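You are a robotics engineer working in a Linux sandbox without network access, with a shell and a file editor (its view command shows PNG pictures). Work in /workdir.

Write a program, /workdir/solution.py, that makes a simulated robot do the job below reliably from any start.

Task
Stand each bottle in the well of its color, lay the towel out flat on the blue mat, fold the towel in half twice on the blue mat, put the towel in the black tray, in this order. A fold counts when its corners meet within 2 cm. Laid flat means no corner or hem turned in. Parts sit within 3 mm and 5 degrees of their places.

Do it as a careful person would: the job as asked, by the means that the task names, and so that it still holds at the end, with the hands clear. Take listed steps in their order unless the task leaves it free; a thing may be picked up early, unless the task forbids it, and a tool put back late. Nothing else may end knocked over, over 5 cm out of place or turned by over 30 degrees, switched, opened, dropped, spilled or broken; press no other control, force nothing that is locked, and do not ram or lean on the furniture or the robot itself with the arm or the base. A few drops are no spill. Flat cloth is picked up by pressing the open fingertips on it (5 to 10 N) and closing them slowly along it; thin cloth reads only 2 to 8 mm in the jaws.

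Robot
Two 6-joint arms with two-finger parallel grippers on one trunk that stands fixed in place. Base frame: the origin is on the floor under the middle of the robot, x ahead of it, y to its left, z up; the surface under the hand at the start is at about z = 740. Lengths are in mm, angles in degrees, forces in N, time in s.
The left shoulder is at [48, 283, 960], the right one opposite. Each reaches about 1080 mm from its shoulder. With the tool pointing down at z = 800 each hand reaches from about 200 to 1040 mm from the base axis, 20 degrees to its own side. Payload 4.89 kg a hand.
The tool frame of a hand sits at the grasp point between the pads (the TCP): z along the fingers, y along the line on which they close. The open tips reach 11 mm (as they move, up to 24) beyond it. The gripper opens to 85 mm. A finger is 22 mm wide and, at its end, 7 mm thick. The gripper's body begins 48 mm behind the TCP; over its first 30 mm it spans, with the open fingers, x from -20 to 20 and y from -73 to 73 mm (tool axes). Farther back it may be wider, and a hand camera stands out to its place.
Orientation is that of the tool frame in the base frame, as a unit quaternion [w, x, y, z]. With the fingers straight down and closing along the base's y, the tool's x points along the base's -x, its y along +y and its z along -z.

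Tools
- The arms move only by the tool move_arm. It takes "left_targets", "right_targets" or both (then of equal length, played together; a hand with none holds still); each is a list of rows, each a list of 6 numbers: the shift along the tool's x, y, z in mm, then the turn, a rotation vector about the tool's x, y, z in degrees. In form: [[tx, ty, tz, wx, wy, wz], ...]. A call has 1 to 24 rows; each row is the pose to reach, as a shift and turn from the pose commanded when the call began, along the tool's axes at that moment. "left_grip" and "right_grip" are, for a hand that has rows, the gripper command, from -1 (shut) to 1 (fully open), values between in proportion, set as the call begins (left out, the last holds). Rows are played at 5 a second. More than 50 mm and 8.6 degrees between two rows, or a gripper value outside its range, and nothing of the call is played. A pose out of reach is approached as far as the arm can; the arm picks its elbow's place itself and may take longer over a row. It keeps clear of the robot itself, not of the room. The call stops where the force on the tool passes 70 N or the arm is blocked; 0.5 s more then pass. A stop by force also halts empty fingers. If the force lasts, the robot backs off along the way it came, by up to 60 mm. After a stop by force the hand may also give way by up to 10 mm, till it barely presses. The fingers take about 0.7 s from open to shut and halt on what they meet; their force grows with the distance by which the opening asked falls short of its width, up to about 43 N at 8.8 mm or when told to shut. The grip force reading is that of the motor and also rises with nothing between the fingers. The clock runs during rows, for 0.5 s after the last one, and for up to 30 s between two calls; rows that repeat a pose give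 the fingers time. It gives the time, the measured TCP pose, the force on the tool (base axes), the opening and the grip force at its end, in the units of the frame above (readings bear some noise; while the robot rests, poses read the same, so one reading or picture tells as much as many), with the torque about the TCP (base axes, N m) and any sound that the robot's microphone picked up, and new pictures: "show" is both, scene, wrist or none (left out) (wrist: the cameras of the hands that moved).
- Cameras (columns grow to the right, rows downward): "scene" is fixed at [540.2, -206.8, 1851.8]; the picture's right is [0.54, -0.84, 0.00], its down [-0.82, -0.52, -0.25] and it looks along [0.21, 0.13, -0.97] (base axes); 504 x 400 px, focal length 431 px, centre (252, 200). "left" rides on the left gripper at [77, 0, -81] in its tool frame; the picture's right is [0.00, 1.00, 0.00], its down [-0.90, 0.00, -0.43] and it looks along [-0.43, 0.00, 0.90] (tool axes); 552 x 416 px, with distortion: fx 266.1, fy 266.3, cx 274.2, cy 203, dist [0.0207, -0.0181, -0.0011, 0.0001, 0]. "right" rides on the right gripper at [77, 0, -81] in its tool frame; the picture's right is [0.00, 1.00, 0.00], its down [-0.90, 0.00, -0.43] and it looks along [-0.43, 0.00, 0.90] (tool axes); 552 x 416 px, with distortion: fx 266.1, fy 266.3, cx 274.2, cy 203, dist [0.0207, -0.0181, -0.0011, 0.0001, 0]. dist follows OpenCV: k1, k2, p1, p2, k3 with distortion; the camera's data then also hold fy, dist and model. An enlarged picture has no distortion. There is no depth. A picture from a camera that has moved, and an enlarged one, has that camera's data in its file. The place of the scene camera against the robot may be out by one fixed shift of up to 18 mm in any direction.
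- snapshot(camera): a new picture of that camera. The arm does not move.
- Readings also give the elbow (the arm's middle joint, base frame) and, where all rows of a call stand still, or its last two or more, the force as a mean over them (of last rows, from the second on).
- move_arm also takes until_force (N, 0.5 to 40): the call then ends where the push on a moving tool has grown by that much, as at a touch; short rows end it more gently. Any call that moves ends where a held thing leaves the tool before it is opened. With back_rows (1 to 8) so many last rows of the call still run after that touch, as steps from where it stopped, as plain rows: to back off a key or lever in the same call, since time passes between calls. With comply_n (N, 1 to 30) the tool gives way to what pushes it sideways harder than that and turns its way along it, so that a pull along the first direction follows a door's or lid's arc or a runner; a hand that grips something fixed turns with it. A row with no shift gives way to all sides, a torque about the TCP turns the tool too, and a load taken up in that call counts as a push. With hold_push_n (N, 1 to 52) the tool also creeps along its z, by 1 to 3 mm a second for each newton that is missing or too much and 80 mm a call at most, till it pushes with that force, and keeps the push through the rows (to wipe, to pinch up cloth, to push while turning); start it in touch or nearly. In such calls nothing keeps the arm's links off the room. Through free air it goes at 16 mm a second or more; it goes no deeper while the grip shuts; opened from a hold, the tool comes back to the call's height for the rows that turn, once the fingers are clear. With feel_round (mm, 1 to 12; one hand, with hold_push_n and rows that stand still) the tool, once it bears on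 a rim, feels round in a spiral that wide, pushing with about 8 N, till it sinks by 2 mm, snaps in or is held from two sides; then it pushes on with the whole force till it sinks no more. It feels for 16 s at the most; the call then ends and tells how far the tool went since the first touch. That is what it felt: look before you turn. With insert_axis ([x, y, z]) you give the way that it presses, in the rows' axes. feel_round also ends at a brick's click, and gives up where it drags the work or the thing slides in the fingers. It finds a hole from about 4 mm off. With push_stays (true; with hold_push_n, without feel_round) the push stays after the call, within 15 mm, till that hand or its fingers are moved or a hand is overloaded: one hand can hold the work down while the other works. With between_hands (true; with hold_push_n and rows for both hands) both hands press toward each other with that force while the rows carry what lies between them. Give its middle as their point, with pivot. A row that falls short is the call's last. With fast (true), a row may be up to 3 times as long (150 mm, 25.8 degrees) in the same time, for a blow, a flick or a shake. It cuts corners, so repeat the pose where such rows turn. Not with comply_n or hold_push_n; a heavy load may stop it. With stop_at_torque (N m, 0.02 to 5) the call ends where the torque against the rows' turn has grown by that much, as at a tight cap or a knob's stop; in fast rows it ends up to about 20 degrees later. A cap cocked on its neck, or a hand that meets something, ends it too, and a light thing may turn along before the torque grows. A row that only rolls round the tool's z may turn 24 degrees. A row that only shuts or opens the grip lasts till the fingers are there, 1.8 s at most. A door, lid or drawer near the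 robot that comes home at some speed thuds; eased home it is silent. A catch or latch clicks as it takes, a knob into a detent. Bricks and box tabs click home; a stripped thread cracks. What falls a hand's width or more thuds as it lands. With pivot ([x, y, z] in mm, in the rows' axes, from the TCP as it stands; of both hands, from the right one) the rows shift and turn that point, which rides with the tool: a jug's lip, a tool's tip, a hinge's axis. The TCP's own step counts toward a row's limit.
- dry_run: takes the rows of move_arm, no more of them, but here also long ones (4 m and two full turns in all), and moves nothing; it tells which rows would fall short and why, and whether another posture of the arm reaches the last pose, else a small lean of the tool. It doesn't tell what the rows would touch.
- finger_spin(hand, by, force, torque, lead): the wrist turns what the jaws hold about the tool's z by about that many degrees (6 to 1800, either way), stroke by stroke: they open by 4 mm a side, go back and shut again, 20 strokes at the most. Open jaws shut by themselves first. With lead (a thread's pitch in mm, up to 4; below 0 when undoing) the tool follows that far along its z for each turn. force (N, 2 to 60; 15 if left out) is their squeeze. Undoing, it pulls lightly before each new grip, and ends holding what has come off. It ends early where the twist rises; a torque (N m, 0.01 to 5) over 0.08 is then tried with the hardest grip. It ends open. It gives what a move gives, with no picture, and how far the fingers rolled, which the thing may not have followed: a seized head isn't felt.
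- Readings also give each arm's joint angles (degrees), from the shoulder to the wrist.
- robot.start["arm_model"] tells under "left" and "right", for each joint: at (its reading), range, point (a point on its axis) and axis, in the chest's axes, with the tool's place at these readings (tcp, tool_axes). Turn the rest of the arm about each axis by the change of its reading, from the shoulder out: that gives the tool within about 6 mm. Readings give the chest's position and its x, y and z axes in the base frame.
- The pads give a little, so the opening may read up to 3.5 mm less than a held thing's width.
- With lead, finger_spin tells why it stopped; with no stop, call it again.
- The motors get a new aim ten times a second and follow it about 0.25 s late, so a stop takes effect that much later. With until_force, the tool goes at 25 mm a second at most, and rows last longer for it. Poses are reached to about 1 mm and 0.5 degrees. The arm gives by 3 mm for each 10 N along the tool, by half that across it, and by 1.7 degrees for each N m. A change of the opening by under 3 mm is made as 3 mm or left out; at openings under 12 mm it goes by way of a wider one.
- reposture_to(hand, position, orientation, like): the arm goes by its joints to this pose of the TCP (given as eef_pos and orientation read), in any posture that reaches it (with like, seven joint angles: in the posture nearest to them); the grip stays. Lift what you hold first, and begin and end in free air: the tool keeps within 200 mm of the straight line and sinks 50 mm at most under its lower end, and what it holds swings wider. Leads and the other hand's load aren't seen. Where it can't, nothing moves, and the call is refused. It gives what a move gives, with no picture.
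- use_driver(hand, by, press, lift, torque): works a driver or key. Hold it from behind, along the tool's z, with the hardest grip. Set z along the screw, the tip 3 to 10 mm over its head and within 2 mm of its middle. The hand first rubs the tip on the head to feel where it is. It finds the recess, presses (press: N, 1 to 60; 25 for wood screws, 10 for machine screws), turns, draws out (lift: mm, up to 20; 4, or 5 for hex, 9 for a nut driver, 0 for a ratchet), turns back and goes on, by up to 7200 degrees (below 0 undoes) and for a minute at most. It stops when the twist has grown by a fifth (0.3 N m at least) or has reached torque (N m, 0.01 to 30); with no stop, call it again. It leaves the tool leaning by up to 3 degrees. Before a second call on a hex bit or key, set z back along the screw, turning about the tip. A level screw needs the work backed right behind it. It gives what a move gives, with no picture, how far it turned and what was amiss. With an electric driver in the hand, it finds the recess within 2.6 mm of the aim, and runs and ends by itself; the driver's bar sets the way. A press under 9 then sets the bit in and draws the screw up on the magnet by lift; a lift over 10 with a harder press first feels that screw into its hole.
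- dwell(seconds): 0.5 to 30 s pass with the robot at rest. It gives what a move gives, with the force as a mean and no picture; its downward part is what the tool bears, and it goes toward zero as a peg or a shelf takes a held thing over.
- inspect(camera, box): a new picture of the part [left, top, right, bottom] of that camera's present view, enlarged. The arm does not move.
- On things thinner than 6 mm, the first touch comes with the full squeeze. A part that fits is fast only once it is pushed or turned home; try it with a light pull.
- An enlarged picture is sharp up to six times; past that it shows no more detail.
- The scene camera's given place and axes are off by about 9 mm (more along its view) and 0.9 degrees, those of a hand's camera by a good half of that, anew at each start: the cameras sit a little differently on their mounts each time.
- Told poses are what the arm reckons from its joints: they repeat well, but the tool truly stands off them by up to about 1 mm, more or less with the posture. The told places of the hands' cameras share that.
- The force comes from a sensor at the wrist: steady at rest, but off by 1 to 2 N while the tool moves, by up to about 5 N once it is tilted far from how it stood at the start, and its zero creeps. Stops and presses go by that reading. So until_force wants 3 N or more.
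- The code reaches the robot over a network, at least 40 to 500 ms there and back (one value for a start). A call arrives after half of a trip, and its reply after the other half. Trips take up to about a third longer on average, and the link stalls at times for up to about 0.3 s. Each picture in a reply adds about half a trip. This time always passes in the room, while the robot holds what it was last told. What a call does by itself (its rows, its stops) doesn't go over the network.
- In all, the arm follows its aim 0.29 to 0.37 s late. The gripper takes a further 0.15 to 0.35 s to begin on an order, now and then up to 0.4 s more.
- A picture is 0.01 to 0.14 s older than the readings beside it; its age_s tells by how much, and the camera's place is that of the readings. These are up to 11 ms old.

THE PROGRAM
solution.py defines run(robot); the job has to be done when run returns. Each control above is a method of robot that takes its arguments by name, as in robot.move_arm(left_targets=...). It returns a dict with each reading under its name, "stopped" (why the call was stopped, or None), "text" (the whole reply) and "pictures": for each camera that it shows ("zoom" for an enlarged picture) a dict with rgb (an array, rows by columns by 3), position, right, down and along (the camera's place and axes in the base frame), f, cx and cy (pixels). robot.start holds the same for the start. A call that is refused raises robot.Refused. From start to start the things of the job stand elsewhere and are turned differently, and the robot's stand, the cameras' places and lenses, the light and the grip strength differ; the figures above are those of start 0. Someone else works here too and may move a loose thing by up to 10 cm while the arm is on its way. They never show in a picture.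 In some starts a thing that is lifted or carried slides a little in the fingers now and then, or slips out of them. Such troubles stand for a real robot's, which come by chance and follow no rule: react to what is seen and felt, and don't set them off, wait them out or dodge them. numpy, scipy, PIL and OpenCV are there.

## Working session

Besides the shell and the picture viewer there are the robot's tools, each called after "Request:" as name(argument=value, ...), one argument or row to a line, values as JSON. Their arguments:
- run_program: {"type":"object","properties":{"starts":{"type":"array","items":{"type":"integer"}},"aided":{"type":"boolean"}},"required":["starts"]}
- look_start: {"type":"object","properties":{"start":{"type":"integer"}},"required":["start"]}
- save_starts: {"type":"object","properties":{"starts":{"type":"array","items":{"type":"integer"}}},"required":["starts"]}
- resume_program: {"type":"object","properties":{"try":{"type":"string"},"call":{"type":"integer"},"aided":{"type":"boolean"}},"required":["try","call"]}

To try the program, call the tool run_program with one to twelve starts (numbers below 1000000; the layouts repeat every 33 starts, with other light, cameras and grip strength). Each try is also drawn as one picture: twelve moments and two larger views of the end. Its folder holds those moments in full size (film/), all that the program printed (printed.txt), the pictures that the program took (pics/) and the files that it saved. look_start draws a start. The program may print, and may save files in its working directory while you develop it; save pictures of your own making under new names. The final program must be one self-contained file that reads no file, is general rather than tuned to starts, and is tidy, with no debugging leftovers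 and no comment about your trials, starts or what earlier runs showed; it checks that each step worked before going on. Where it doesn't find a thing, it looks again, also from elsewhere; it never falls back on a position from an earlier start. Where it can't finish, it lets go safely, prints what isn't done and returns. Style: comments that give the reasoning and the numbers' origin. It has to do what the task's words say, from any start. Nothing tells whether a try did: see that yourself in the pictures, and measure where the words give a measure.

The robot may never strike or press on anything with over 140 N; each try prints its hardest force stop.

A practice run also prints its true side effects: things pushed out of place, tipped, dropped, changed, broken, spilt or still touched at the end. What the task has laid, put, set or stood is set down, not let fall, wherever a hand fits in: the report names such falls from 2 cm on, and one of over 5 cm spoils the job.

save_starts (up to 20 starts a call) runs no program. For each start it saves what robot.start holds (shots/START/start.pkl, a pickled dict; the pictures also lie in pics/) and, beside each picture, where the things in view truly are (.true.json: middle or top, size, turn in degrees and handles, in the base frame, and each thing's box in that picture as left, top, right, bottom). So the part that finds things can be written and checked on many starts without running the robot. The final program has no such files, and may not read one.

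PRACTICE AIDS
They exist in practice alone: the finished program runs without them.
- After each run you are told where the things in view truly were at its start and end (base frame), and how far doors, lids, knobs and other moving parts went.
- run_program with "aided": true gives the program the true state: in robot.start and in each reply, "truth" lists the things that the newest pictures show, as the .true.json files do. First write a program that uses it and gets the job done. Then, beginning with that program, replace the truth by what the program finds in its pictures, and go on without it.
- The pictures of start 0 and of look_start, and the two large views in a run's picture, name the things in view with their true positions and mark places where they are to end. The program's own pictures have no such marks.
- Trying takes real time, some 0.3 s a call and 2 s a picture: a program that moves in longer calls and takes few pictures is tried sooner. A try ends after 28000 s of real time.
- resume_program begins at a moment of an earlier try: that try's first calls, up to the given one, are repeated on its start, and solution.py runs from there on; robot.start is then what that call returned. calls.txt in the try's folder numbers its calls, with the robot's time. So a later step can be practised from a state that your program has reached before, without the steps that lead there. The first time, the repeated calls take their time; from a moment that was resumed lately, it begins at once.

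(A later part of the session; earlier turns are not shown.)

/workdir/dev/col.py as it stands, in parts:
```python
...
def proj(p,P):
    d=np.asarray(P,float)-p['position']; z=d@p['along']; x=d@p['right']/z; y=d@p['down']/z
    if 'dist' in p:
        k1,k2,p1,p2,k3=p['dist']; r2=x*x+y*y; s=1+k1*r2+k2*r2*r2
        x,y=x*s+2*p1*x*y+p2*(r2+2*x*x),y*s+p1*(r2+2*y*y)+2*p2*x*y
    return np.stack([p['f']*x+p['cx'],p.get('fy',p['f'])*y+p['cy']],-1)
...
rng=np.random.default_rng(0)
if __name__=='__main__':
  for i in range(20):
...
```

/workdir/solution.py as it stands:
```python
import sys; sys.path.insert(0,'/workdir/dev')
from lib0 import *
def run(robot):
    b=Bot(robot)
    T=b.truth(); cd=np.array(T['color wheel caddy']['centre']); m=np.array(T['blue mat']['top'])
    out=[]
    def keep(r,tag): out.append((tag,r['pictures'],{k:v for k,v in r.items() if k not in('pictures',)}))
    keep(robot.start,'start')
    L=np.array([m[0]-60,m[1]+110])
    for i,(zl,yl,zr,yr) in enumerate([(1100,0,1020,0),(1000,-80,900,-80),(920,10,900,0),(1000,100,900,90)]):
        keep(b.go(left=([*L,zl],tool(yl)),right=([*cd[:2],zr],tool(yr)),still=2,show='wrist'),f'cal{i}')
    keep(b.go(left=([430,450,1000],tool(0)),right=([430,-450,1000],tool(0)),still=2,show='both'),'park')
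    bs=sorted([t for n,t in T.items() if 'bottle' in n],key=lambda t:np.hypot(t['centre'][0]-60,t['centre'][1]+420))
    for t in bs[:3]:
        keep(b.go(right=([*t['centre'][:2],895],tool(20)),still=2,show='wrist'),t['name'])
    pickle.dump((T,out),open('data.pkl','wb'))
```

```bash
mkdir -p /workdir/dev/parts && cd /workdir/dev && cat > parts/10_vision.py <<'EOF'
# ---------------------------------------------------------------- geometry

UP = np.array([0.0, 0.0, 1.0])
TABLE_Z = 740.0     # given with the task; every contact is still made by feel
MAT_Z = 742.0       # the mat is 2 mm thick
CADDY_Z = 776.0     # the caddy is a block 36 mm high


def unit(v):
    v = np.asarray(v, float)
    return v / np.maximum(np.linalg.norm(v, axis=-1, keepdims=True), 1e-9)


def dist(a, b):
    return float(np.linalg.norm(np.subtract(a, b)))


def polar(degrees):
    a = np.radians(degrees)
    return np.stack([np.cos(a), np.sin(a)], -1)


def heading(v):
    return float(np.degrees(np.arctan2(v[1], v[0])))


def wrap(degrees, period=360.0):
    return (degrees + period / 2) % period - period / 2


def left_of(v):
    v = np.asarray(v, float)
    return np.stack([-v[..., 1], v[..., 0]], -1)


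def at_height(xy, z):
    xy = np.asarray(xy, float)[..., :2]
    return np.concatenate([xy, np.broadcast_to(z, xy.shape[:-1])[..., None]], -1)


def turned(xy, degrees):
    """Points of the plane turned about the origin (both arguments broadcast)."""
    d = polar(degrees)
    xy = np.asarray(xy, float)
    return xy[..., :1] * d + xy[..., 1:2] * left_of(d)


def placed(xy, pose):
    """Points given in the frame of a thing that lies at pose (x, y, turn)."""
    return np.asarray(pose[:2]) + turned(xy, pose[2])


def local(xy, pose):
    return turned(np.asarray(xy, float)[..., :2] - np.asarray(pose[:2]), -pose[2])


def rotation(rotvec_degrees):
    return Rotation.from_rotvec(rotvec_degrees, degrees=True).as_matrix()


def rotvec(matrix):
    return Rotation.from_matrix(matrix).as_rotvec(degrees=True)


def grid(*axes):
    """All combinations of the given values, one to a row."""
    return np.stack(np.meshgrid(*axes, indexing="ij"), -1).reshape(-1, len(axes))


def around(reach, step):
    n = int(round(reach / step))
    return np.arange(-n, n + 1) * float(step)


# ---------------------------------------------------------------- pictures

UNSEEN, OTHER, TABLE, MAT, DARK, WHITE, RED, ORANGE, YELLOW, GREEN, BLUE, PURPLE = range(12)
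COLOR_NAMES = {WHITE: "white", YELLOW: "yellow", ORANGE: "orange", RED: "red",
               PURPLE: "purple", BLUE: "blue", GREEN: "green"}

# Hue (degrees), saturation and value of each class, measured in pictures that were
# balanced so that the green table reads TABLE_RGB. Later rows overrule earlier ones.
TABLE_RGB = np.array([96.0, 132.0, 96.0])
COLOR_RANGES = [
    (WHITE, (0, 360), (0.00, 0.24), (0.38, 9)),
    (TABLE, (88, 165), (0.17, 0.47), (0.20, 9)),
    (MAT, (195, 240), (0.32, 0.66), (0.20, 9)),
    (RED, (340, 360), (0.52, 1), (0.22, 9)),
    (RED, (0, 11), (0.52, 1), (0.22, 9)),
    (ORANGE, (11, 37), (0.62, 1), (0.38, 9)),
    (YELLOW, (39, 78), (0.55, 1), (0.33, 9)),
    (GREEN, (95, 165), (0.47, 1), (0.18, 9)),
    (BLUE, (212, 248), (0.66, 1), (0.20, 9)),
    (PURPLE, (252, 305), (0.40, 1), (0.18, 9)),
    (DARK, (0, 360), (0.00, 0.40), (0.00, 0.30)),
]


class View:
    """A picture and its camera. `fix` is the measured error of the camera's mount: a shift
    (mm) and a turn (degrees) in the camera's own axes."""

    def __init__(self, camera, picture, fix, gain=None):
        self.camera = camera
        self.told_position = np.array(picture["position"], float)
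        told = np.array([picture["right"], picture["down"], picture["along"]], float).T
        self.told_axes = Rotation.from_matrix(told).as_matrix()
        self.focal = np.array([picture["f"], picture.get("fy", picture["f"])], float)
        self.centre = np.array([picture["cx"], picture["cy"]], float) - 0.5
        self.lens = np.array(picture.get("dist", np.zeros(5)), float)
        self.set_fix(fix)
        rgb = np.ascontiguousarray(picture["rgb"][..., :3], np.uint8)
        self.gain = self._balance(rgb) if gain is None else gain
        self.rgb = (rgb * self.gain).astype(np.float32)
        self.hsv = cv2.cvtColor(cv2.GaussianBlur(self.rgb, (0, 0), 0.8) / 255, cv2.COLOR_RGB2HSV)
        self.labels = np.full(rgb.shape[:2], OTHER, np.uint8)
        for label, *ranges in COLOR_RANGES:
            low, high = np.array(ranges, float).T
            self.labels[cv2.inRange(self.hsv, low, high) > 0] = label

    @staticmethod
    def _balance(rgb):
        green = cv2.inRange(cv2.cvtColor(rgb, cv2.COLOR_RGB2HSV), (38, 40, 40), (88, 120, 255)) > 0
        return TABLE_RGB / np.median(rgb[green], 0) if green.mean() > 0.03 else np.ones(3)

    def set_fix(self, fix):
        self.position = self.told_position + self.told_axes @ fix[:3]
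        self.axes = self.told_axes @ rotation(fix[3:])

    def project(self, points):
        d = (np.asarray(points, float) - self.position) @ self.axes
        n = np.clip(d[..., :2] / np.maximum(d[..., 2:], 1e-3), -1.8, 1.8)
        if self.lens.any():
            k1, k2, p1, p2, k3 = self.lens
            x, y = n[..., 0], n[..., 1]
            r2 = np.minimum(x * x + y * y, 2.2)     # the polynomial only holds within the picture
            radial = 1 + r2 * (k1 + r2 * (k2 + r2 * k3))
            n = np.stack([x * radial + 2 * p1 * x * y + p2 * (r2 + 2 * x * x),
                          y * radial + p1 * (r2 + 2 * y * y) + 2 * p2 * x * y], -1)
        return n * self.focal + self.centre

    def own_rays(self, points):
        """Directions to the points in the camera's axes: what the pixels say, whatever the fix."""
        return (np.asarray(points, float) - self.position) @ self.axes

    def on_plane(self, own_rays, z):
        rays = own_rays @ self.axes.T
        return self.position + rays * ((z - self.position[2]) / rays[..., 2])[..., None]

    def label_at(self, points):
        u, v = np.moveaxis(np.rint(self.project(points)).astype(int), -1, 0)
        rows, columns = self.labels.shape
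        inside = (u >= 0) & (u < columns) & (v >= 0) & (v < rows)
        return np.where(inside, self.labels[v.clip(0, rows - 1), u.clip(0, columns - 1)], UNSEEN)

    def color_at(self, points):
        """Colors at a two-dimensional array of points."""
        pixels = self.project(points).astype(np.float32)
        return cv2.remap(self.rgb, pixels[..., 0], pixels[..., 1], cv2.INTER_LINEAR,
                         borderMode=cv2.BORDER_REPLICATE)

    def pixel_size(self, point):
        return dist(point, self.position) / self.focal[0]

    def find_edges(self, points, normals, inner, reach):
        """Looks along each normal, `reach` mm to both sides, for the step from the class `inner`
        to something else. Returns the steps' offsets (mm) and which of them are clear."""
        steps = np.linspace(-reach, reach, 41)
        line = points[:, None] + normals[:, None] * steps[:, None]
        colors = self.color_at(line)
        start, change = colors[:, :4].mean(1), colors[:, -4:].mean(1) - colors[:, :4].mean(1)
        contrast = np.linalg.norm(change, axis=1)
        share = np.einsum("nkc,nc->nk", colors - start[:, None], change) / np.maximum(contrast, 1)[:, None] ** 2
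        # The area under a sharpened step gives its place to a fraction of a pixel.
        offsets = reach * (1 - 2 * np.clip(2.5 * share - 0.75, 0, 1).mean(1))
        first, last = self.label_at(line[:, 2]), self.label_at(line[:, -3])
        clear = (first == inner) & ~np.isin(last, (UNSEEN,)) & (last != inner) & (contrast > 15)
        return offsets, clear & (np.abs(offsets) < 0.75 * reach), last


# ---------------------------------------------------------------- flat things: mat, caddy, tray

class Pattern:
    """A flat thing as seen from above: spots of known color to search by, and edges (point,
    outward normal, class inside, class outside or UNSEEN for any) to measure by."""

    def __init__(self, z, period, spots, edges):
        self.z, self.period = z, period
        self.spots, self.spot_labels = (np.array(column) for column in zip(*spots))
        self.edges, self.normals, self.inner, self.outer = (np.array(column) for column in zip(*edges))

    def scores(self, view, poses):
        points = poses[:, None, :2] + turned(self.spots, poses[:, 2:3])
        return (view.label_at(at_height(points, self.z)) == self.spot_labels).mean(1)

    def search(self, view, centres, turns):
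        """The best pose, coarse to fine, and the share of the spots that agree with it."""
        poses = np.array([[*c, t] for c in centres for t in turns])
        scores = np.concatenate([self.scores(view, part) for part in np.array_split(poses, len(poses) // 4000 + 1)])
        pose = poses[scores.argmax()]
        for reach in (12.0, 4.0):
            poses = pose + grid(*[around(reach, reach / 4)] * 3)
            scores = self.scores(view, poses)
            pose = poses[scores >= scores.max() - 1e-9].mean(0)
        return pose, scores.max()

    def misfit(self, view, pose, sighting):
        """Distances (mm) of the edge points in a sighting from the edges at this pose."""
        index, rays = sighting
        seen = local(view.on_plane(rays, self.z), pose)
        return ((seen - self.edges[index]) * self.normals[index]).sum(1)

    def measure(self, view, pose):
        """Refines a pose by the edges. Returns it with the sighting of the edge points."""
        size = view.pixel_size(at_height(pose, self.z))
        for reach in (max(8.0, 5 * size), max(4.0, 4 * size), max(3.0, 3.5 * size)):
            points = at_height(placed(self.edges, pose), self.z)
            normals = at_height(turned(self.normals, pose[2]), 0.0)
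            offsets, clear, beyond = view.find_edges(points, normals, self.inner, reach)
            index = np.flatnonzero(clear & ((self.outer == UNSEEN) | (beyond == self.outer)))
            sighting = index, view.own_rays((points + normals * offsets[:, None])[index])
            if len(index) < 12:
                break
            start = pose    # a slight pull to the start keeps a thing put where few edges show
            pose = least_squares(lambda p: np.r_[self.misfit(view, p, sighting), 0.02 * (p - start)],
                                 start, loss="soft_l1", f_scale=size / 2).x
        return pose, sighting


def rectangle_pattern(z, size, label, corner):
    """A plain rectangle on the table whose corners are rounded over `corner` mm."""
    half = np.array(size) / 2
    spots = [(p, label) for p in grid(*[np.linspace(-0.6, 0.6, 3)] * 2) * half]
    edges = []
    for normal in polar([0, 90, 180, 270]):
        out, length = abs(normal @ half), abs(left_of(normal) @ half) - corner
        for s in np.linspace(-length, length, 6):
            point = normal * out + left_of(normal) * s
            spots += [(point - normal * 9, label), (point + normal * 9, TABLE)]
        for s in np.linspace(-length, length, 30):
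            edges.append((normal * out + left_of(normal) * s, normal, label, TABLE))
    return Pattern(z, 180, spots, edges)


# The color wheel, measured in pictures: six sectors in this order anticlockwise, out to a
# radius of 77 mm, round a white disc of 30 mm; the wells are 35 mm wide.
SECTORS = (ORANGE, RED, PURPLE, BLUE, GREEN, YELLOW)
WHEEL_RADIUS, DISC_RADIUS, RING_RADIUS = 77.0, 30.0, 55.0
WELLS = {WHITE: np.zeros(2), **{color: RING_RADIUS * polar(60 * k) for k, color in enumerate(SECTORS)}}


def wheel_pattern():
    spots, edges = [], []
    for k, color in enumerate(SECTORS):
        for side in (-1, 1):
            spots.append((24 * polar(60 * k + 15 * side), WHITE))
            spots += [(r * polar(60 * k + a * side), color) for r, a in ((38, 21), (52, 24), (68, 24), (71, 16))]
        for a in 60 * k + np.arange(-25, 26, 5):
            edges.append((DISC_RADIUS * polar(a), polar(a), WHITE, color))
            if abs(a - 60 * k) > 5:     # in the middle of a sector the well comes too near the rim
                edges.append((WHEEL_RADIUS * polar(a), polar(a), color, UNSEEN))
        for r in np.arange(36, 73, 3):
            edges.append((r * polar(60 * k + 30), polar(60 * k + 120), color, SECTORS[(k + 1) % 6]))
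    return Pattern(CADDY_Z, 360, spots, edges)


MAT_SIZE, TRAY_SIZE = (380.0, 450.0), (194.0, 244.0)    # measured, mm
TRAY_FLOOR_Z, TRAY_RIM_Z = 744.0, 764.0
PATTERNS = {"mat": rectangle_pattern(MAT_Z, MAT_SIZE, MAT, 15),
            "tray": rectangle_pattern(TRAY_RIM_Z, TRAY_SIZE, DARK, 30),
            "caddy": wheel_pattern()}

# How far a camera's mount may be off, from the robot's data sheet (mm and degrees per axis).
MOUNT_ERROR = {"left": np.repeat([4.0, 0.5], 3), "right": np.repeat([4.0, 0.5], 3),
               "scene": np.repeat([15.0, 1.0], 3)}


def calibrate(sightings, poses):
    """Finds the cameras' fixes and the things' poses that make all sightings (view, name of
    the thing, edge points) agree. Returns both, and the median misfit in pixels."""
    cameras, names = list(MOUNT_ERROR), list(poses)
    spread = np.concatenate([MOUNT_ERROR[camera] for camera in cameras])

    def split(x):
        return (dict(zip(cameras, x[:len(spread)].reshape(-1, 6))),
                dict(zip(names, x[len(spread):].reshape(-1, 3))))

    def misfits(x):
        fixes, where = split(x)
        parts = []
        for view, name, sighting in sightings:
            view.set_fix(fixes[view.camera])
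            pattern = PATTERNS[name]
            size = view.pixel_size(at_height(where[name], pattern.z))
            parts.append(pattern.misfit(view, where[name], sighting) / size)
        return np.concatenate(parts + [x[:len(spread)] / spread])

    x = np.concatenate([np.zeros(len(spread))] + [poses[name] for name in names])
    x = least_squares(misfits, x).x
    x = least_squares(misfits, x, loss="soft_l1", f_scale=0.5).x
    return (*split(x), float(np.median(np.abs(misfits(x)))))
EOF
cat > parts/00_head.py <<'EOF'
import cv2
import numpy as np
from scipy.optimize import least_squares
from scipy.spatial.transform import Rotation


EOF
cat > build.py <<'EOF'
import glob,sys,re
def source(dev):
    s=''
    for f in sorted(glob.glob('/workdir/dev/parts/*.py')):
        t=open(f).read()
        if '_dev' in f and not dev: continue
        s+=t.rstrip('\n')+'\n\n\n'
    if not dev: s=''.join(l for l in s.splitlines(True) if '#DEV' not in l)
    s=re.sub(r'\n{4,}','\n\n\n',s)
    return s.rstrip('\n')+'\n'
if __name__=='__main__':
    mode=sys.argv[1]
    s=source(mode!='final')
    if len(sys.argv)>2: s+='\n\n'+open(sys.argv[2]).read()
    compile(s,'solution.py','exec')
    open('/workdir/solution.py','w').write(s); open('/workdir/dev/sol.py','w').write(source(True))
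EOF
cat > t_cal.py <<'EOF'
import build,pickle,time
exec(build.source(True))
np.set_printoptions(precision=2,suppress=True,linewidth=220)
Z=np.zeros(6)
CAL={}
for s in (0,1,6,7,15,16):
    T,out=pickle.load(open(f'/workdir/runs/005_start{s}/data.pkl','rb'))
    t0=time.time()
    sc=View('scene',out[5][1]['scene'],Z)
    poses={};S=[]
    for n,step,ts in (('mat',25,10),('caddy',12,20),('tray',20,10)):
        P=PATTERNS[n]
        p,score=P.search(sc,grid(np.arange(600,1020,step),np.arange(-700,701,step)),np.arange(-90,P.period-90,ts))
        p,sg=P.measure(sc,p); poses[n]=p
        print(s,n,p,round(score,2),len(sg[0]),end=' | ')
        if n!='tray': S.append((sc,n,sg))
    print(time.time()-t0)
    tray=poses.pop('tray')
    for i in (1,2,3,4):
        for cam,n in (('left','mat'),('right','caddy'),('right','mat')):
            v=View(cam,out[i][1][cam],Z); P=PATTERNS[n]
            p,score=P.search(v,poses[n][:2]+grid(around(48,8),around(48,8)),poses[n][2]+around(3,3))
            p,sg=P.measure(v,p); S.append((v,n,sg))
            print('   ',cam[0],n,round(score,2),len(sg[0]),round(np.std(P.misfit(v,p,sg)),2),end='')
    print()
    fx,ps,e=calibrate(S,poses)
    print('  ',fx,e)
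    tray,_=PATTERNS['tray'].measure(sc,PATTERNS['tray'].search(sc,tray[:2]+grid(around(48,8),around(48,8)),[tray[2]])[0])
    print('   ERR caddy',ps['caddy']-[*T['color wheel caddy']['centre'][:2],T['color wheel caddy']['yaw']],'mat',ps['mat']-[*T['blue mat']['top'][:2],0],'tray',tray-[*T['linen tray']['top'][:2],T['linen tray']['yaw']+90],time.time()-t0)
    CAL[s]=(fx,ps)
    rr={}
    for v,n,sg in S:
        if n=='caddy' and v.camera=='right':
            P=PATTERNS[n]; m=P.misfit(v,ps[n],sg); r=np.linalg.norm(P.edges[sg[0]],axis=1)
            for R in (30,77): rr.setdefault(R,[]).extend(m[abs(r-R)<0.01])
    print('   radii',{R:np.median(v).round(2) for R,v in rr.items()})
pickle.dump(CAL,open('cal.pkl','wb'))
EOF
python3 t_cal.py
```

```text
0 mat [818.16   0.96   0.36] 0.98 120 | 0 caddy [ 683.17 -408.61  174.32] 0.97 147 | 0 tray [ 914.68 -414.43  -15.48] 1.0 79 | 0.7431304454803467
    l mat 0.93 110 0.53    r caddy 1.0 190 0.47    r mat 0.42 43 1.32    l mat 0.89 93 0.32    r caddy 1.0 181 0.66    r mat 0.09 0 nan    l mat 0.51 27 0.06    r caddy 1.0 185 0.63    r mat 0.23 19 0.23    l mat 0.54 61 0.58    r caddy 1.0 184 0.64    r mat 0.39 38 0.26
   {'left': array([ 2.28,  2.63,  0.15, -0.01, -0.12, -0.78]), 'right': array([-0.93, -1.96,  3.75,  0.  , -0.02,  0.18]), 'scene': array([13.74,  1.02,  6.65, -0.48, -0.17,  0.32])} 0.14916088800966576
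   ERR caddy [ 0.18 -0.22  0.23] mat [-0.95  0.69 -0.01] tray [-1.8   1.81  2.87] 1.3119750022888184
   radii {30: np.float64(0.31), 77: np.float64(-0.1)}
1 mat [824.35  -7.74   0.07] 1.0 117 | 1 caddy [ 734.18 -359.83   89.58] 0.85 99 | 1 tray [ 947.82 -375.78    3.59] 0.95 82 | 0.6381981372833252
    l mat 0.98 109 0.4    r caddy 1.0 192 0.4    r mat 0.49 52 0.36    l mat 0.82 73 0.57    r caddy 1.0 175 0.34    r mat 0.14 16 0.09    l mat 0.63 61 0.68    r caddy 1.0 192 0.35    r mat 0.28 31 0.19    l mat 0.56 65 0.31    r caddy 1.0 192 0.33    r mat 0.4 36 0.89
   {'left': array([-5.1 , -1.46, -1.7 ,  0.57,  0.16,  0.26]), 'right': array([-3.28, -2.25,  1.62, -0.17,  0.59, -0.36]), 'scene': array([14.75, -1.86, -1.48, -0.07, -0.08,  0.11])} 0.14211371071830398
   ERR caddy [-0.32 -0.2   0.34] mat [-0.84 -0.54  0.04] tray [-7.18  1.67  0.96] 1.1298742294311523
   radii {30: np.float64(0.28), 77: np.float64(-0.14)}
6 mat [811.07  -6.8    0.06] 1.0 119 | 6 caddy [ 688.55 -391.95   20.15] 0.88 117 | 6 tray [ 920.82 -389.07    3.11] 1.0 120 | 0.6207706928253174
    l mat 0.96 110 0.53    r caddy 1.0 192 0.41    r mat 0.46 43 0.51    l mat 0.81 70 1.08    r caddy 1.0 179 0.43    r mat 0.09 0 nan    l mat 0.56 48 0.09    r caddy 1.0 192 0.42    r mat 0.23 21 0.22    l mat 0.56 54 0.9    r caddy 0.92 153 0.47    r mat 0.35 32 0.37
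   {'left': array([ 3.05,  1.79, -3.55,  0.14, -0.08,  0.26]), 'right': array([ 3.62,  2.03, -1.09, -0.21, -0.38, -0.17]), 'scene': array([-2.32, -1.63, -6.42,  0.39,  0.19,  0.15])} 0.11874748775403657
   ERR caddy [ 0.8   1.09 -0.12] mat [ 0.52 -0.54 -0.01] tray [-1.63  1.75  2.24] 1.0988154411315918
   radii {30: np.float64(0.13), 77: np.float64(-0.14)}
7 mat [806.71  42.68  -0.3 ] 0.93 106 | 7 caddy [ 688.81 -254.71    4.52] 0.77 95 | 7 tray [ 910.56 -347.71    9.41] 1.0 120 | 0.6323604583740234
    l mat 0.95 102 0.57    r caddy 1.0 192 0.46    r mat 0.49 55 0.3    l mat 0.79 80 0.81    r caddy 0.98 183 0.41    r mat 0.18 14 0.1    l mat 0.54 46 0.83    r caddy 1.0 191 0.42    r mat 0.35 32 0.23    l mat 0.54 60 0.42    r caddy 0.92 153 0.44    r mat 0.39 43 0.96
   {'left': array([ 0.64, -2.3 ,  0.18, -0.74,  0.16, -0.11]), 'right': array([ 3.66, -0.66, -3.21,  0.31, -0.05, -0.14]), 'scene': array([ -5.78, -13.49, -15.97,   0.05,   0.22,  -0.71])} 0.17969070589782354
   ERR caddy [-0.24 -0.1  -0.08] mat [-0.67 -0.33 -0.05] tray [-3.01  6.75 -1.31] 1.1444668769836426
   radii {30: np.float64(0.28), 77: np.float64(-0.13)}
15 mat [ 822.42 -117.31    0.41] 1.0 116 | 15 caddy [ 698.43 -492.59  -16.04] 0.65 58 | 15 tray [ 936.29 -515.29   -9.5 ] 1.0 120 | 0.610201358795166
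    l mat 0.96 83 1.78    r caddy 0.88 148 0.35    r mat 0.53 55 0.15    l mat 0.88 71 0.94    r caddy 0.77 103 0.32    r mat 0.11 1 0.0    l mat 0.56 47 0.35    r caddy 0.9 134 0.25    r mat 0.28 26 0.19    l mat 0.49 46 0.18    r caddy 0.75 98 0.24    r mat 0.39 47 0.25
   {'left': array([-0.54, -2.9 ,  2.95, -0.06,  0.49,  0.03]), 'right': array([ 1.04, -1.22,  0.37, -0.24, -0.06, -0.04]), 'scene': array([ 2.89, -1.15, -4.55, -0.13, -0.5 ,  0.51])} 0.13964539133619952
   ERR caddy [0.73 0.8  0.29] mat [0.63 0.51 0.02] tray [-1.82  1.77 -1.84] 1.1000492572784424
   radii {30: np.float64(0.3), 77: np.float64(-0.17)}
16 mat [922.39 -75.38 -89.8 ] 0.7 56 | 16 caddy [ 753.49 -442.01  -89.96] 0.93 131 | 16 tray [ 964.19 -530.08   -0.62] 0.89 89 | 0.6192898750305176
    l mat 0.65 55 0.16    r caddy 1.0 192 0.49    r mat 0.39 18 0.11    l mat 0.6 50 0.19    r caddy 1.0 192 0.43    r mat 0.11 3 1.76    l mat 0.49 29 0.07    r caddy 1.0 191 0.45    r mat 0.26 6 2.77    l mat 0.44 48 0.4    r caddy 0.95 161 0.46    r mat 0.32 35 0.17
   {'left': array([ 45.57, -61.86, 232.25,  -7.89, -19.34,   3.44]), 'right': array([12.23, -2.07, -4.09,  0.29, -4.51,  9.7 ]), 'scene': array([-103.06,   58.99,  198.53,    5.85,    7.41,    8.52])} 0.2111083482296619
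   ERR caddy [  0.34  -0.48 -10.59] mat [  86.29  -71.92 -100.69] tray [-41.62 -32.65 -10.17] 1.3574888706207275
   radii {30: np.float64(0.18), 77: np.float64(-0.17)}
numpy/_core/_methods.py:222: RuntimeWarning: Degrees of freedom <= 0 for slice
  ret = _var(a, axis=axis, dtype=dtype, out=out, ddof=ddof,
numpy/_core/_methods.py:180: RuntimeWarning: invalid value encountered in divide
  arrmean = um.true_divide(arrmean, div, out=arrmean,
numpy/_core/_methods.py:214: RuntimeWarning: invalid value encountered in scalar divide
  ret = ret.dtype.type(ret / rcount)
```

```bash
cd /workdir/dev && python3 - <<'EOF'
s=open('parts/10_vision.py').read()
old=s[s.index("        pose = poses[scores.argmax()]\n"):s.index("    def misfit(self")]
new='''        found = []
        for pose in poses[np.argsort(-scores)[:10]]:
            for reach in (12.0, 4.0):
                near = pose + grid(*[around(reach, reach / 3)] * 3)
                scores = self.scores(view, near)
                pose = near[scores >= scores.max() - 1e-9].mean(0)
            found.append((pose, scores.max()))
        return max(found, key=lambda f: f[1])

'''
s=s.replace(old,new).replace("(point - normal * 9, label), (point + normal * 9, TABLE)","(point - normal * 11, label), (point + normal * 11, TABLE)")
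open('parts/10_vision.py','w').write(s)
EOF
sed -i "s/(('mat',25,10),('caddy',12,20),('tray',20,10))/(('mat',15,6),('caddy',12,20),('tray',15,10))/" t_cal.py; python3 t_cal.py 2>/dev/null | grep -E "ERR|\|"
cat > dbg.py <<'EOF'
import numpy as np, cv2
PAL=np.array([[0,0,0],[120,90,60],[90,140,90],[110,140,200],[40,40,40],[255,255,255],[255,0,0],[255,140,0],[255,255,0],[0,220,0],[0,0,255],[170,0,220]],np.uint8)
def tile(ims,cols,out='/workdir/pics/m.png',scale=1):
    ims=[np.clip(i,0,255).astype(np.uint8) for i in ims]
    ims=[np.dstack([i]*3) if i.ndim==2 else i for i in ims]
    h=max(i.shape[0] for i in ims); w=max(i.shape[1] for i in ims)
    W=np.zeros((h*((len(ims)+cols-1)//cols),w*min(cols,len(ims)),3),np.uint8)
    for j,i in enumerate(ims): W[j//cols*h:j//cols*h+i.shape[0],j%cols*w:j%cols*w+i.shape[1]]=i
    if scale!=1: W=cv2.resize(W,None,fx=scale,fy=scale,interpolation=cv2.INTER_AREA if scale<1 else cv2.INTER_CUBIC)
    cv2.imwrite(out,W[...,::-1])
EOF
cat > t2.py <<'EOF'
import build,pickle,time
from dbg import *
exec(build.source(True))
CAL=pickle.load(open('cal.pkl','rb'))
ims=[]
for s,i,cam in ((15,2,'right'),(15,5,'scene'),(15,6,'right'),(7,7,'right')):
    T,out=pickle.load(open(f'/workdir/runs/005_start{s}/data.pkl','rb'))
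    v=View(cam,out[i][1][cam],CAL[s][0][cam]); ims+=[v.rgb,PAL[v.labels]]
for s in (0,7):
    T,out=pickle.load(open(f'/workdir/runs/005_start{s}/data.pkl','rb'))
    for i,cam in ((1,'right'),(5,'scene')):
        v=View(cam,out[i][1][cam],CAL[s][0][cam]); t=T['linen tray']
        g=grid(around(130,0.65),around(160,0.65)).reshape(401,-1,2)
        im=v.color_at(at_height(placed(g,[*t['top'][:2],t['yaw']+90]),764))*2
        cv2.rectangle(im,(int(246-122/.65),int(200-97/.65)),(int(246+122/.65),int(200+97/.65)),(255,0,0))
        ims.append(im)
tile(ims,4,scale=0.8)
EOF
python3 t2.py
```

```text
0 mat [818.16   0.96   0.36] 1.0 120 | 0 caddy [ 683.15 -408.56  174.33] 0.98 148 | 0 tray [ 913.92 -414.78   -5.6 ] 1.0 75 | 1.2206497192382812
   ERR caddy [ 0.19 -0.22  0.28] mat [-0.85  0.74  0.01] tray [-1.53  1.78  2.84] 2.091028928756714
1 mat [824.35  -7.74   0.07] 1.0 117 | 1 caddy [ 734.22 -359.84   89.5 ] 0.85 96 | 1 tray [ 948.61 -375.8     4.22] 0.98 91 | 1.0390291213989258
   ERR caddy [-0.32 -0.2   0.35] mat [-0.86 -0.54  0.04] tray [-6.49  0.11  0.42] 1.828251600265503
6 mat [811.07  -6.8    0.06] 1.0 119 | 6 caddy [ 688.57 -391.92   20.14] 0.88 118 | 6 tray [ 920.84 -389.06    3.18] 1.0 120 | 1.0767028331756592
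   ERR caddy [ 0.8   1.09 -0.14] mat [ 0.65 -0.6  -0.03] tray [-0.88  1.23 -0.77] 1.8416893482208252
7 mat [806.7   42.67  -0.3 ] 0.93 106 | 7 caddy [ 688.81 -254.7     4.35] 0.77 94 | 7 tray [ 910.55 -347.71    9.41] 1.0 120 | 1.0643672943115234
   ERR caddy [-0.25 -0.1  -0.08] mat [-0.72 -0.42 -0.04] tray [-3.15  6.62  1.63] 1.8806426525115967
15 mat [ 822.42 -117.31    0.41] 1.0 116 | 15 caddy [ 698.34 -492.45  -16.17] 0.67 57 | 15 tray [ 936.3  -515.29   -9.48] 1.0 120 | 1.077538013458252
   ERR caddy [0.73 0.81 0.3 ] mat [ 0.66  0.52 -0.01] tray [-1.81  1.66 -1.88] 1.8257160186767578
16 mat [ 888.93 -111.71    0.14] 1.0 116 | 16 caddy [ 753.51 -441.99  -89.95] 0.93 130 | 16 tray [ 963.22 -526.43   -6.42] 1.0 62 | 1.0644328594207764
   ERR caddy [ 0.47 -0.5  -0.02] mat [ 0.03 -1.04  0.03] tray [-1.26 -1.73 -3.45] 1.8193671703338623
```

View /workdir/pics/m.png

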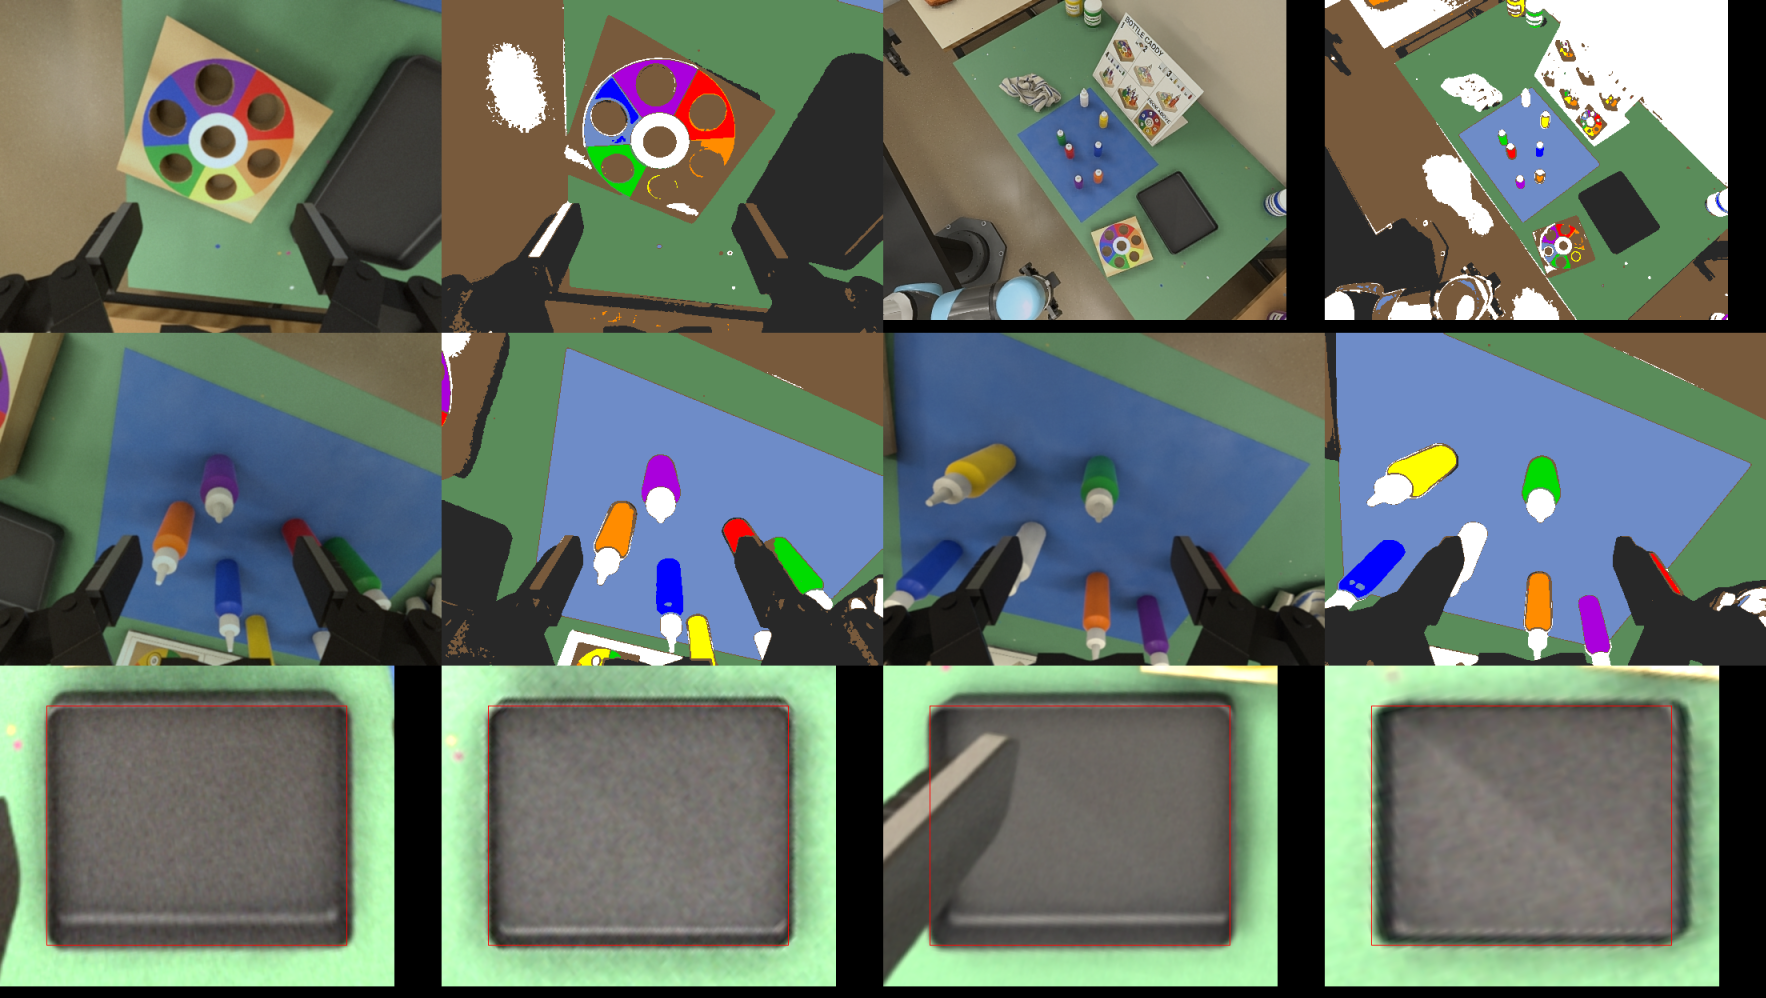

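```bash
cd /workdir/dev && python3 - <<'EOF'
s=open('parts/10_vision.py').read()
s=s.replace("""    (GREEN, (95, 165), (0.47""","""    (ORANGE, (11, 42), (0.50, 1), (0.66, 9)),     # overexposed
    (YELLOW, (48, 85), (0.44, 1), (0.66, 9)),     # overexposed
    (GREEN, (95, 165), (0.47""")
s=s.replace('''"tray": rectangle_pattern(TRAY_RIM_Z, TRAY_SIZE, DARK, 30),''','''# A slanted view shows the tray's near wall too: its outline fits best at half height.
            "tray": rectangle_pattern((TABLE_Z + TRAY_RIM_Z) / 2, np.add(TRAY_SIZE, 7), DARK, 30),''')
s=s.replace("(DARK, (0, 360), (0.00, 0.40), (0.00, 0.30)),","(DARK, (0, 360), (0.00, 0.40), (0.00, 0.30)),\n    (DARK, (0, 360), (0.00, 1), (0.00, 0.16)),")
open('parts/10_vision.py','w').write(s)
EOF
python3 t_cal.py 2>/dev/null | grep -E "ERR|\|"
cat > t2.py <<'EOF'
import build,pickle,time
from dbg import *
exec(build.source(True))
CAL=pickle.load(open('cal.pkl','rb'))
ims=[]
# side-on: resample on the plane through the bottle's axis facing the camera
for s,i,cam,n in ((7,3,'left','purple'),(7,7,'right','orange'),(7,6,'right','white'),(15,6,'right','blue'),(7,3,'left','orange'),(7,3,'left','white')):
    T,out=pickle.load(open(f'/workdir/runs/005_start{s}/data.pkl','rb'))
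    v=View(cam,out[i][1][cam],CAL[s][0][cam]); c=np.array(T[n+' squeeze bottle']['centre']); c[2]=742
    side=at_height(left_of(unit((c-v.position)[:2])),0)
    H,S=np.meshgrid(np.arange(130,-30,-0.2),np.arange(-30,30,0.2),indexing='ij')
    im=v.color_at(c+H[...,None]*UP+S[...,None]*side)*1.3
    for h in range(0,121,10): cv2.line(im,(0,int((130-h)*5)),(20,int((130-h)*5)),(255,0,0)); cv2.putText(im,str(h),(22,int((130-h)*5)+4),0,0.4,(255,255,0))
    for r in (-17,-10,0,10,17): cv2.line(im,(int(150+r*5),0),(int(150+r*5),800),(255,0,255))
    d=c+[0,0,80]-v.position; print(np.degrees(np.arctan2(-d[2],np.hypot(*d[:2]))))
    ims.append(im)
tile(ims,6)
EOF
python3 t2.py
```

```text
0 mat [818.16   0.96   0.36] 1.0 120 | 0 caddy [ 683.15 -408.56  174.33] 0.98 148 | 0 tray [ 918.71 -417.22  -10.96] 1.0 120 | 1.271899700164795
   ERR caddy [ 0.19 -0.22  0.28] mat [-0.85  0.74  0.01] tray [ 1.83 -0.27  0.15] 2.1288418769836426
1 mat [824.35  -7.74   0.07] 1.0 117 | 1 caddy [ 734.14 -359.87   89.63] 0.83 100 | 1 tray [ 954.17 -379.03    3.53] 0.98 91 | 0.9657623767852783
   ERR caddy [-0.32 -0.2   0.35] mat [-0.86 -0.54  0.04] tray [-0.89 -1.59  0.64] 1.7160093784332275
6 mat [811.07  -6.8    0.06] 1.0 119 | 6 caddy [ 688.57 -391.92   20.14] 0.88 118 | 6 tray [ 924.3  -395.24    4.53] 1.0 120 | 0.9984350204467773
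   ERR caddy [ 0.8   1.08 -0.14] mat [ 0.65 -0.61 -0.03] tray [ 2.26 -0.93  0.43] 1.75453782081604
7 mat [806.7   42.67  -0.3 ] 0.93 106 | 7 caddy [ 689.02 -254.79    4.47] 0.77 92 | 7 tray [ 914.19 -355.31    9.36] 1.0 120 | 0.975661039352417
   ERR caddy [-0.25 -0.1  -0.08] mat [-0.73 -0.42 -0.05] tray [0.46 0.55 0.01] 1.7432444095611572
15 mat [ 822.42 -117.31    0.41] 1.0 116 | 15 caddy [ 698.08 -492.3   -16.56] 0.87 109 | 15 tray [ 940.63 -515.48   -8.01] 1.0 120 | 1.0032458305358887
   ERR caddy [0.69 0.79 0.24] mat [ 0.65  0.5  -0.01] tray [ 2.27  1.64 -0.33] 1.7409324645996094
16 mat [ 888.93 -111.71    0.14] 1.0 116 | 16 caddy [ 753.47 -442.01  -89.98] 0.93 131 | 16 tray [ 968.54 -535.41   -1.16] 1.0 91 | 0.9643599987030029
   ERR caddy [ 0.47 -0.5  -0.03] mat [ 0.04 -1.03  0.03] tray [ 2.78 -4.94 -1.35] 1.708054542541504
38.499123289933046
31.94474508317917
41.24683137824821
34.32840821749099
40.75887770482215
39.75819058481402
```

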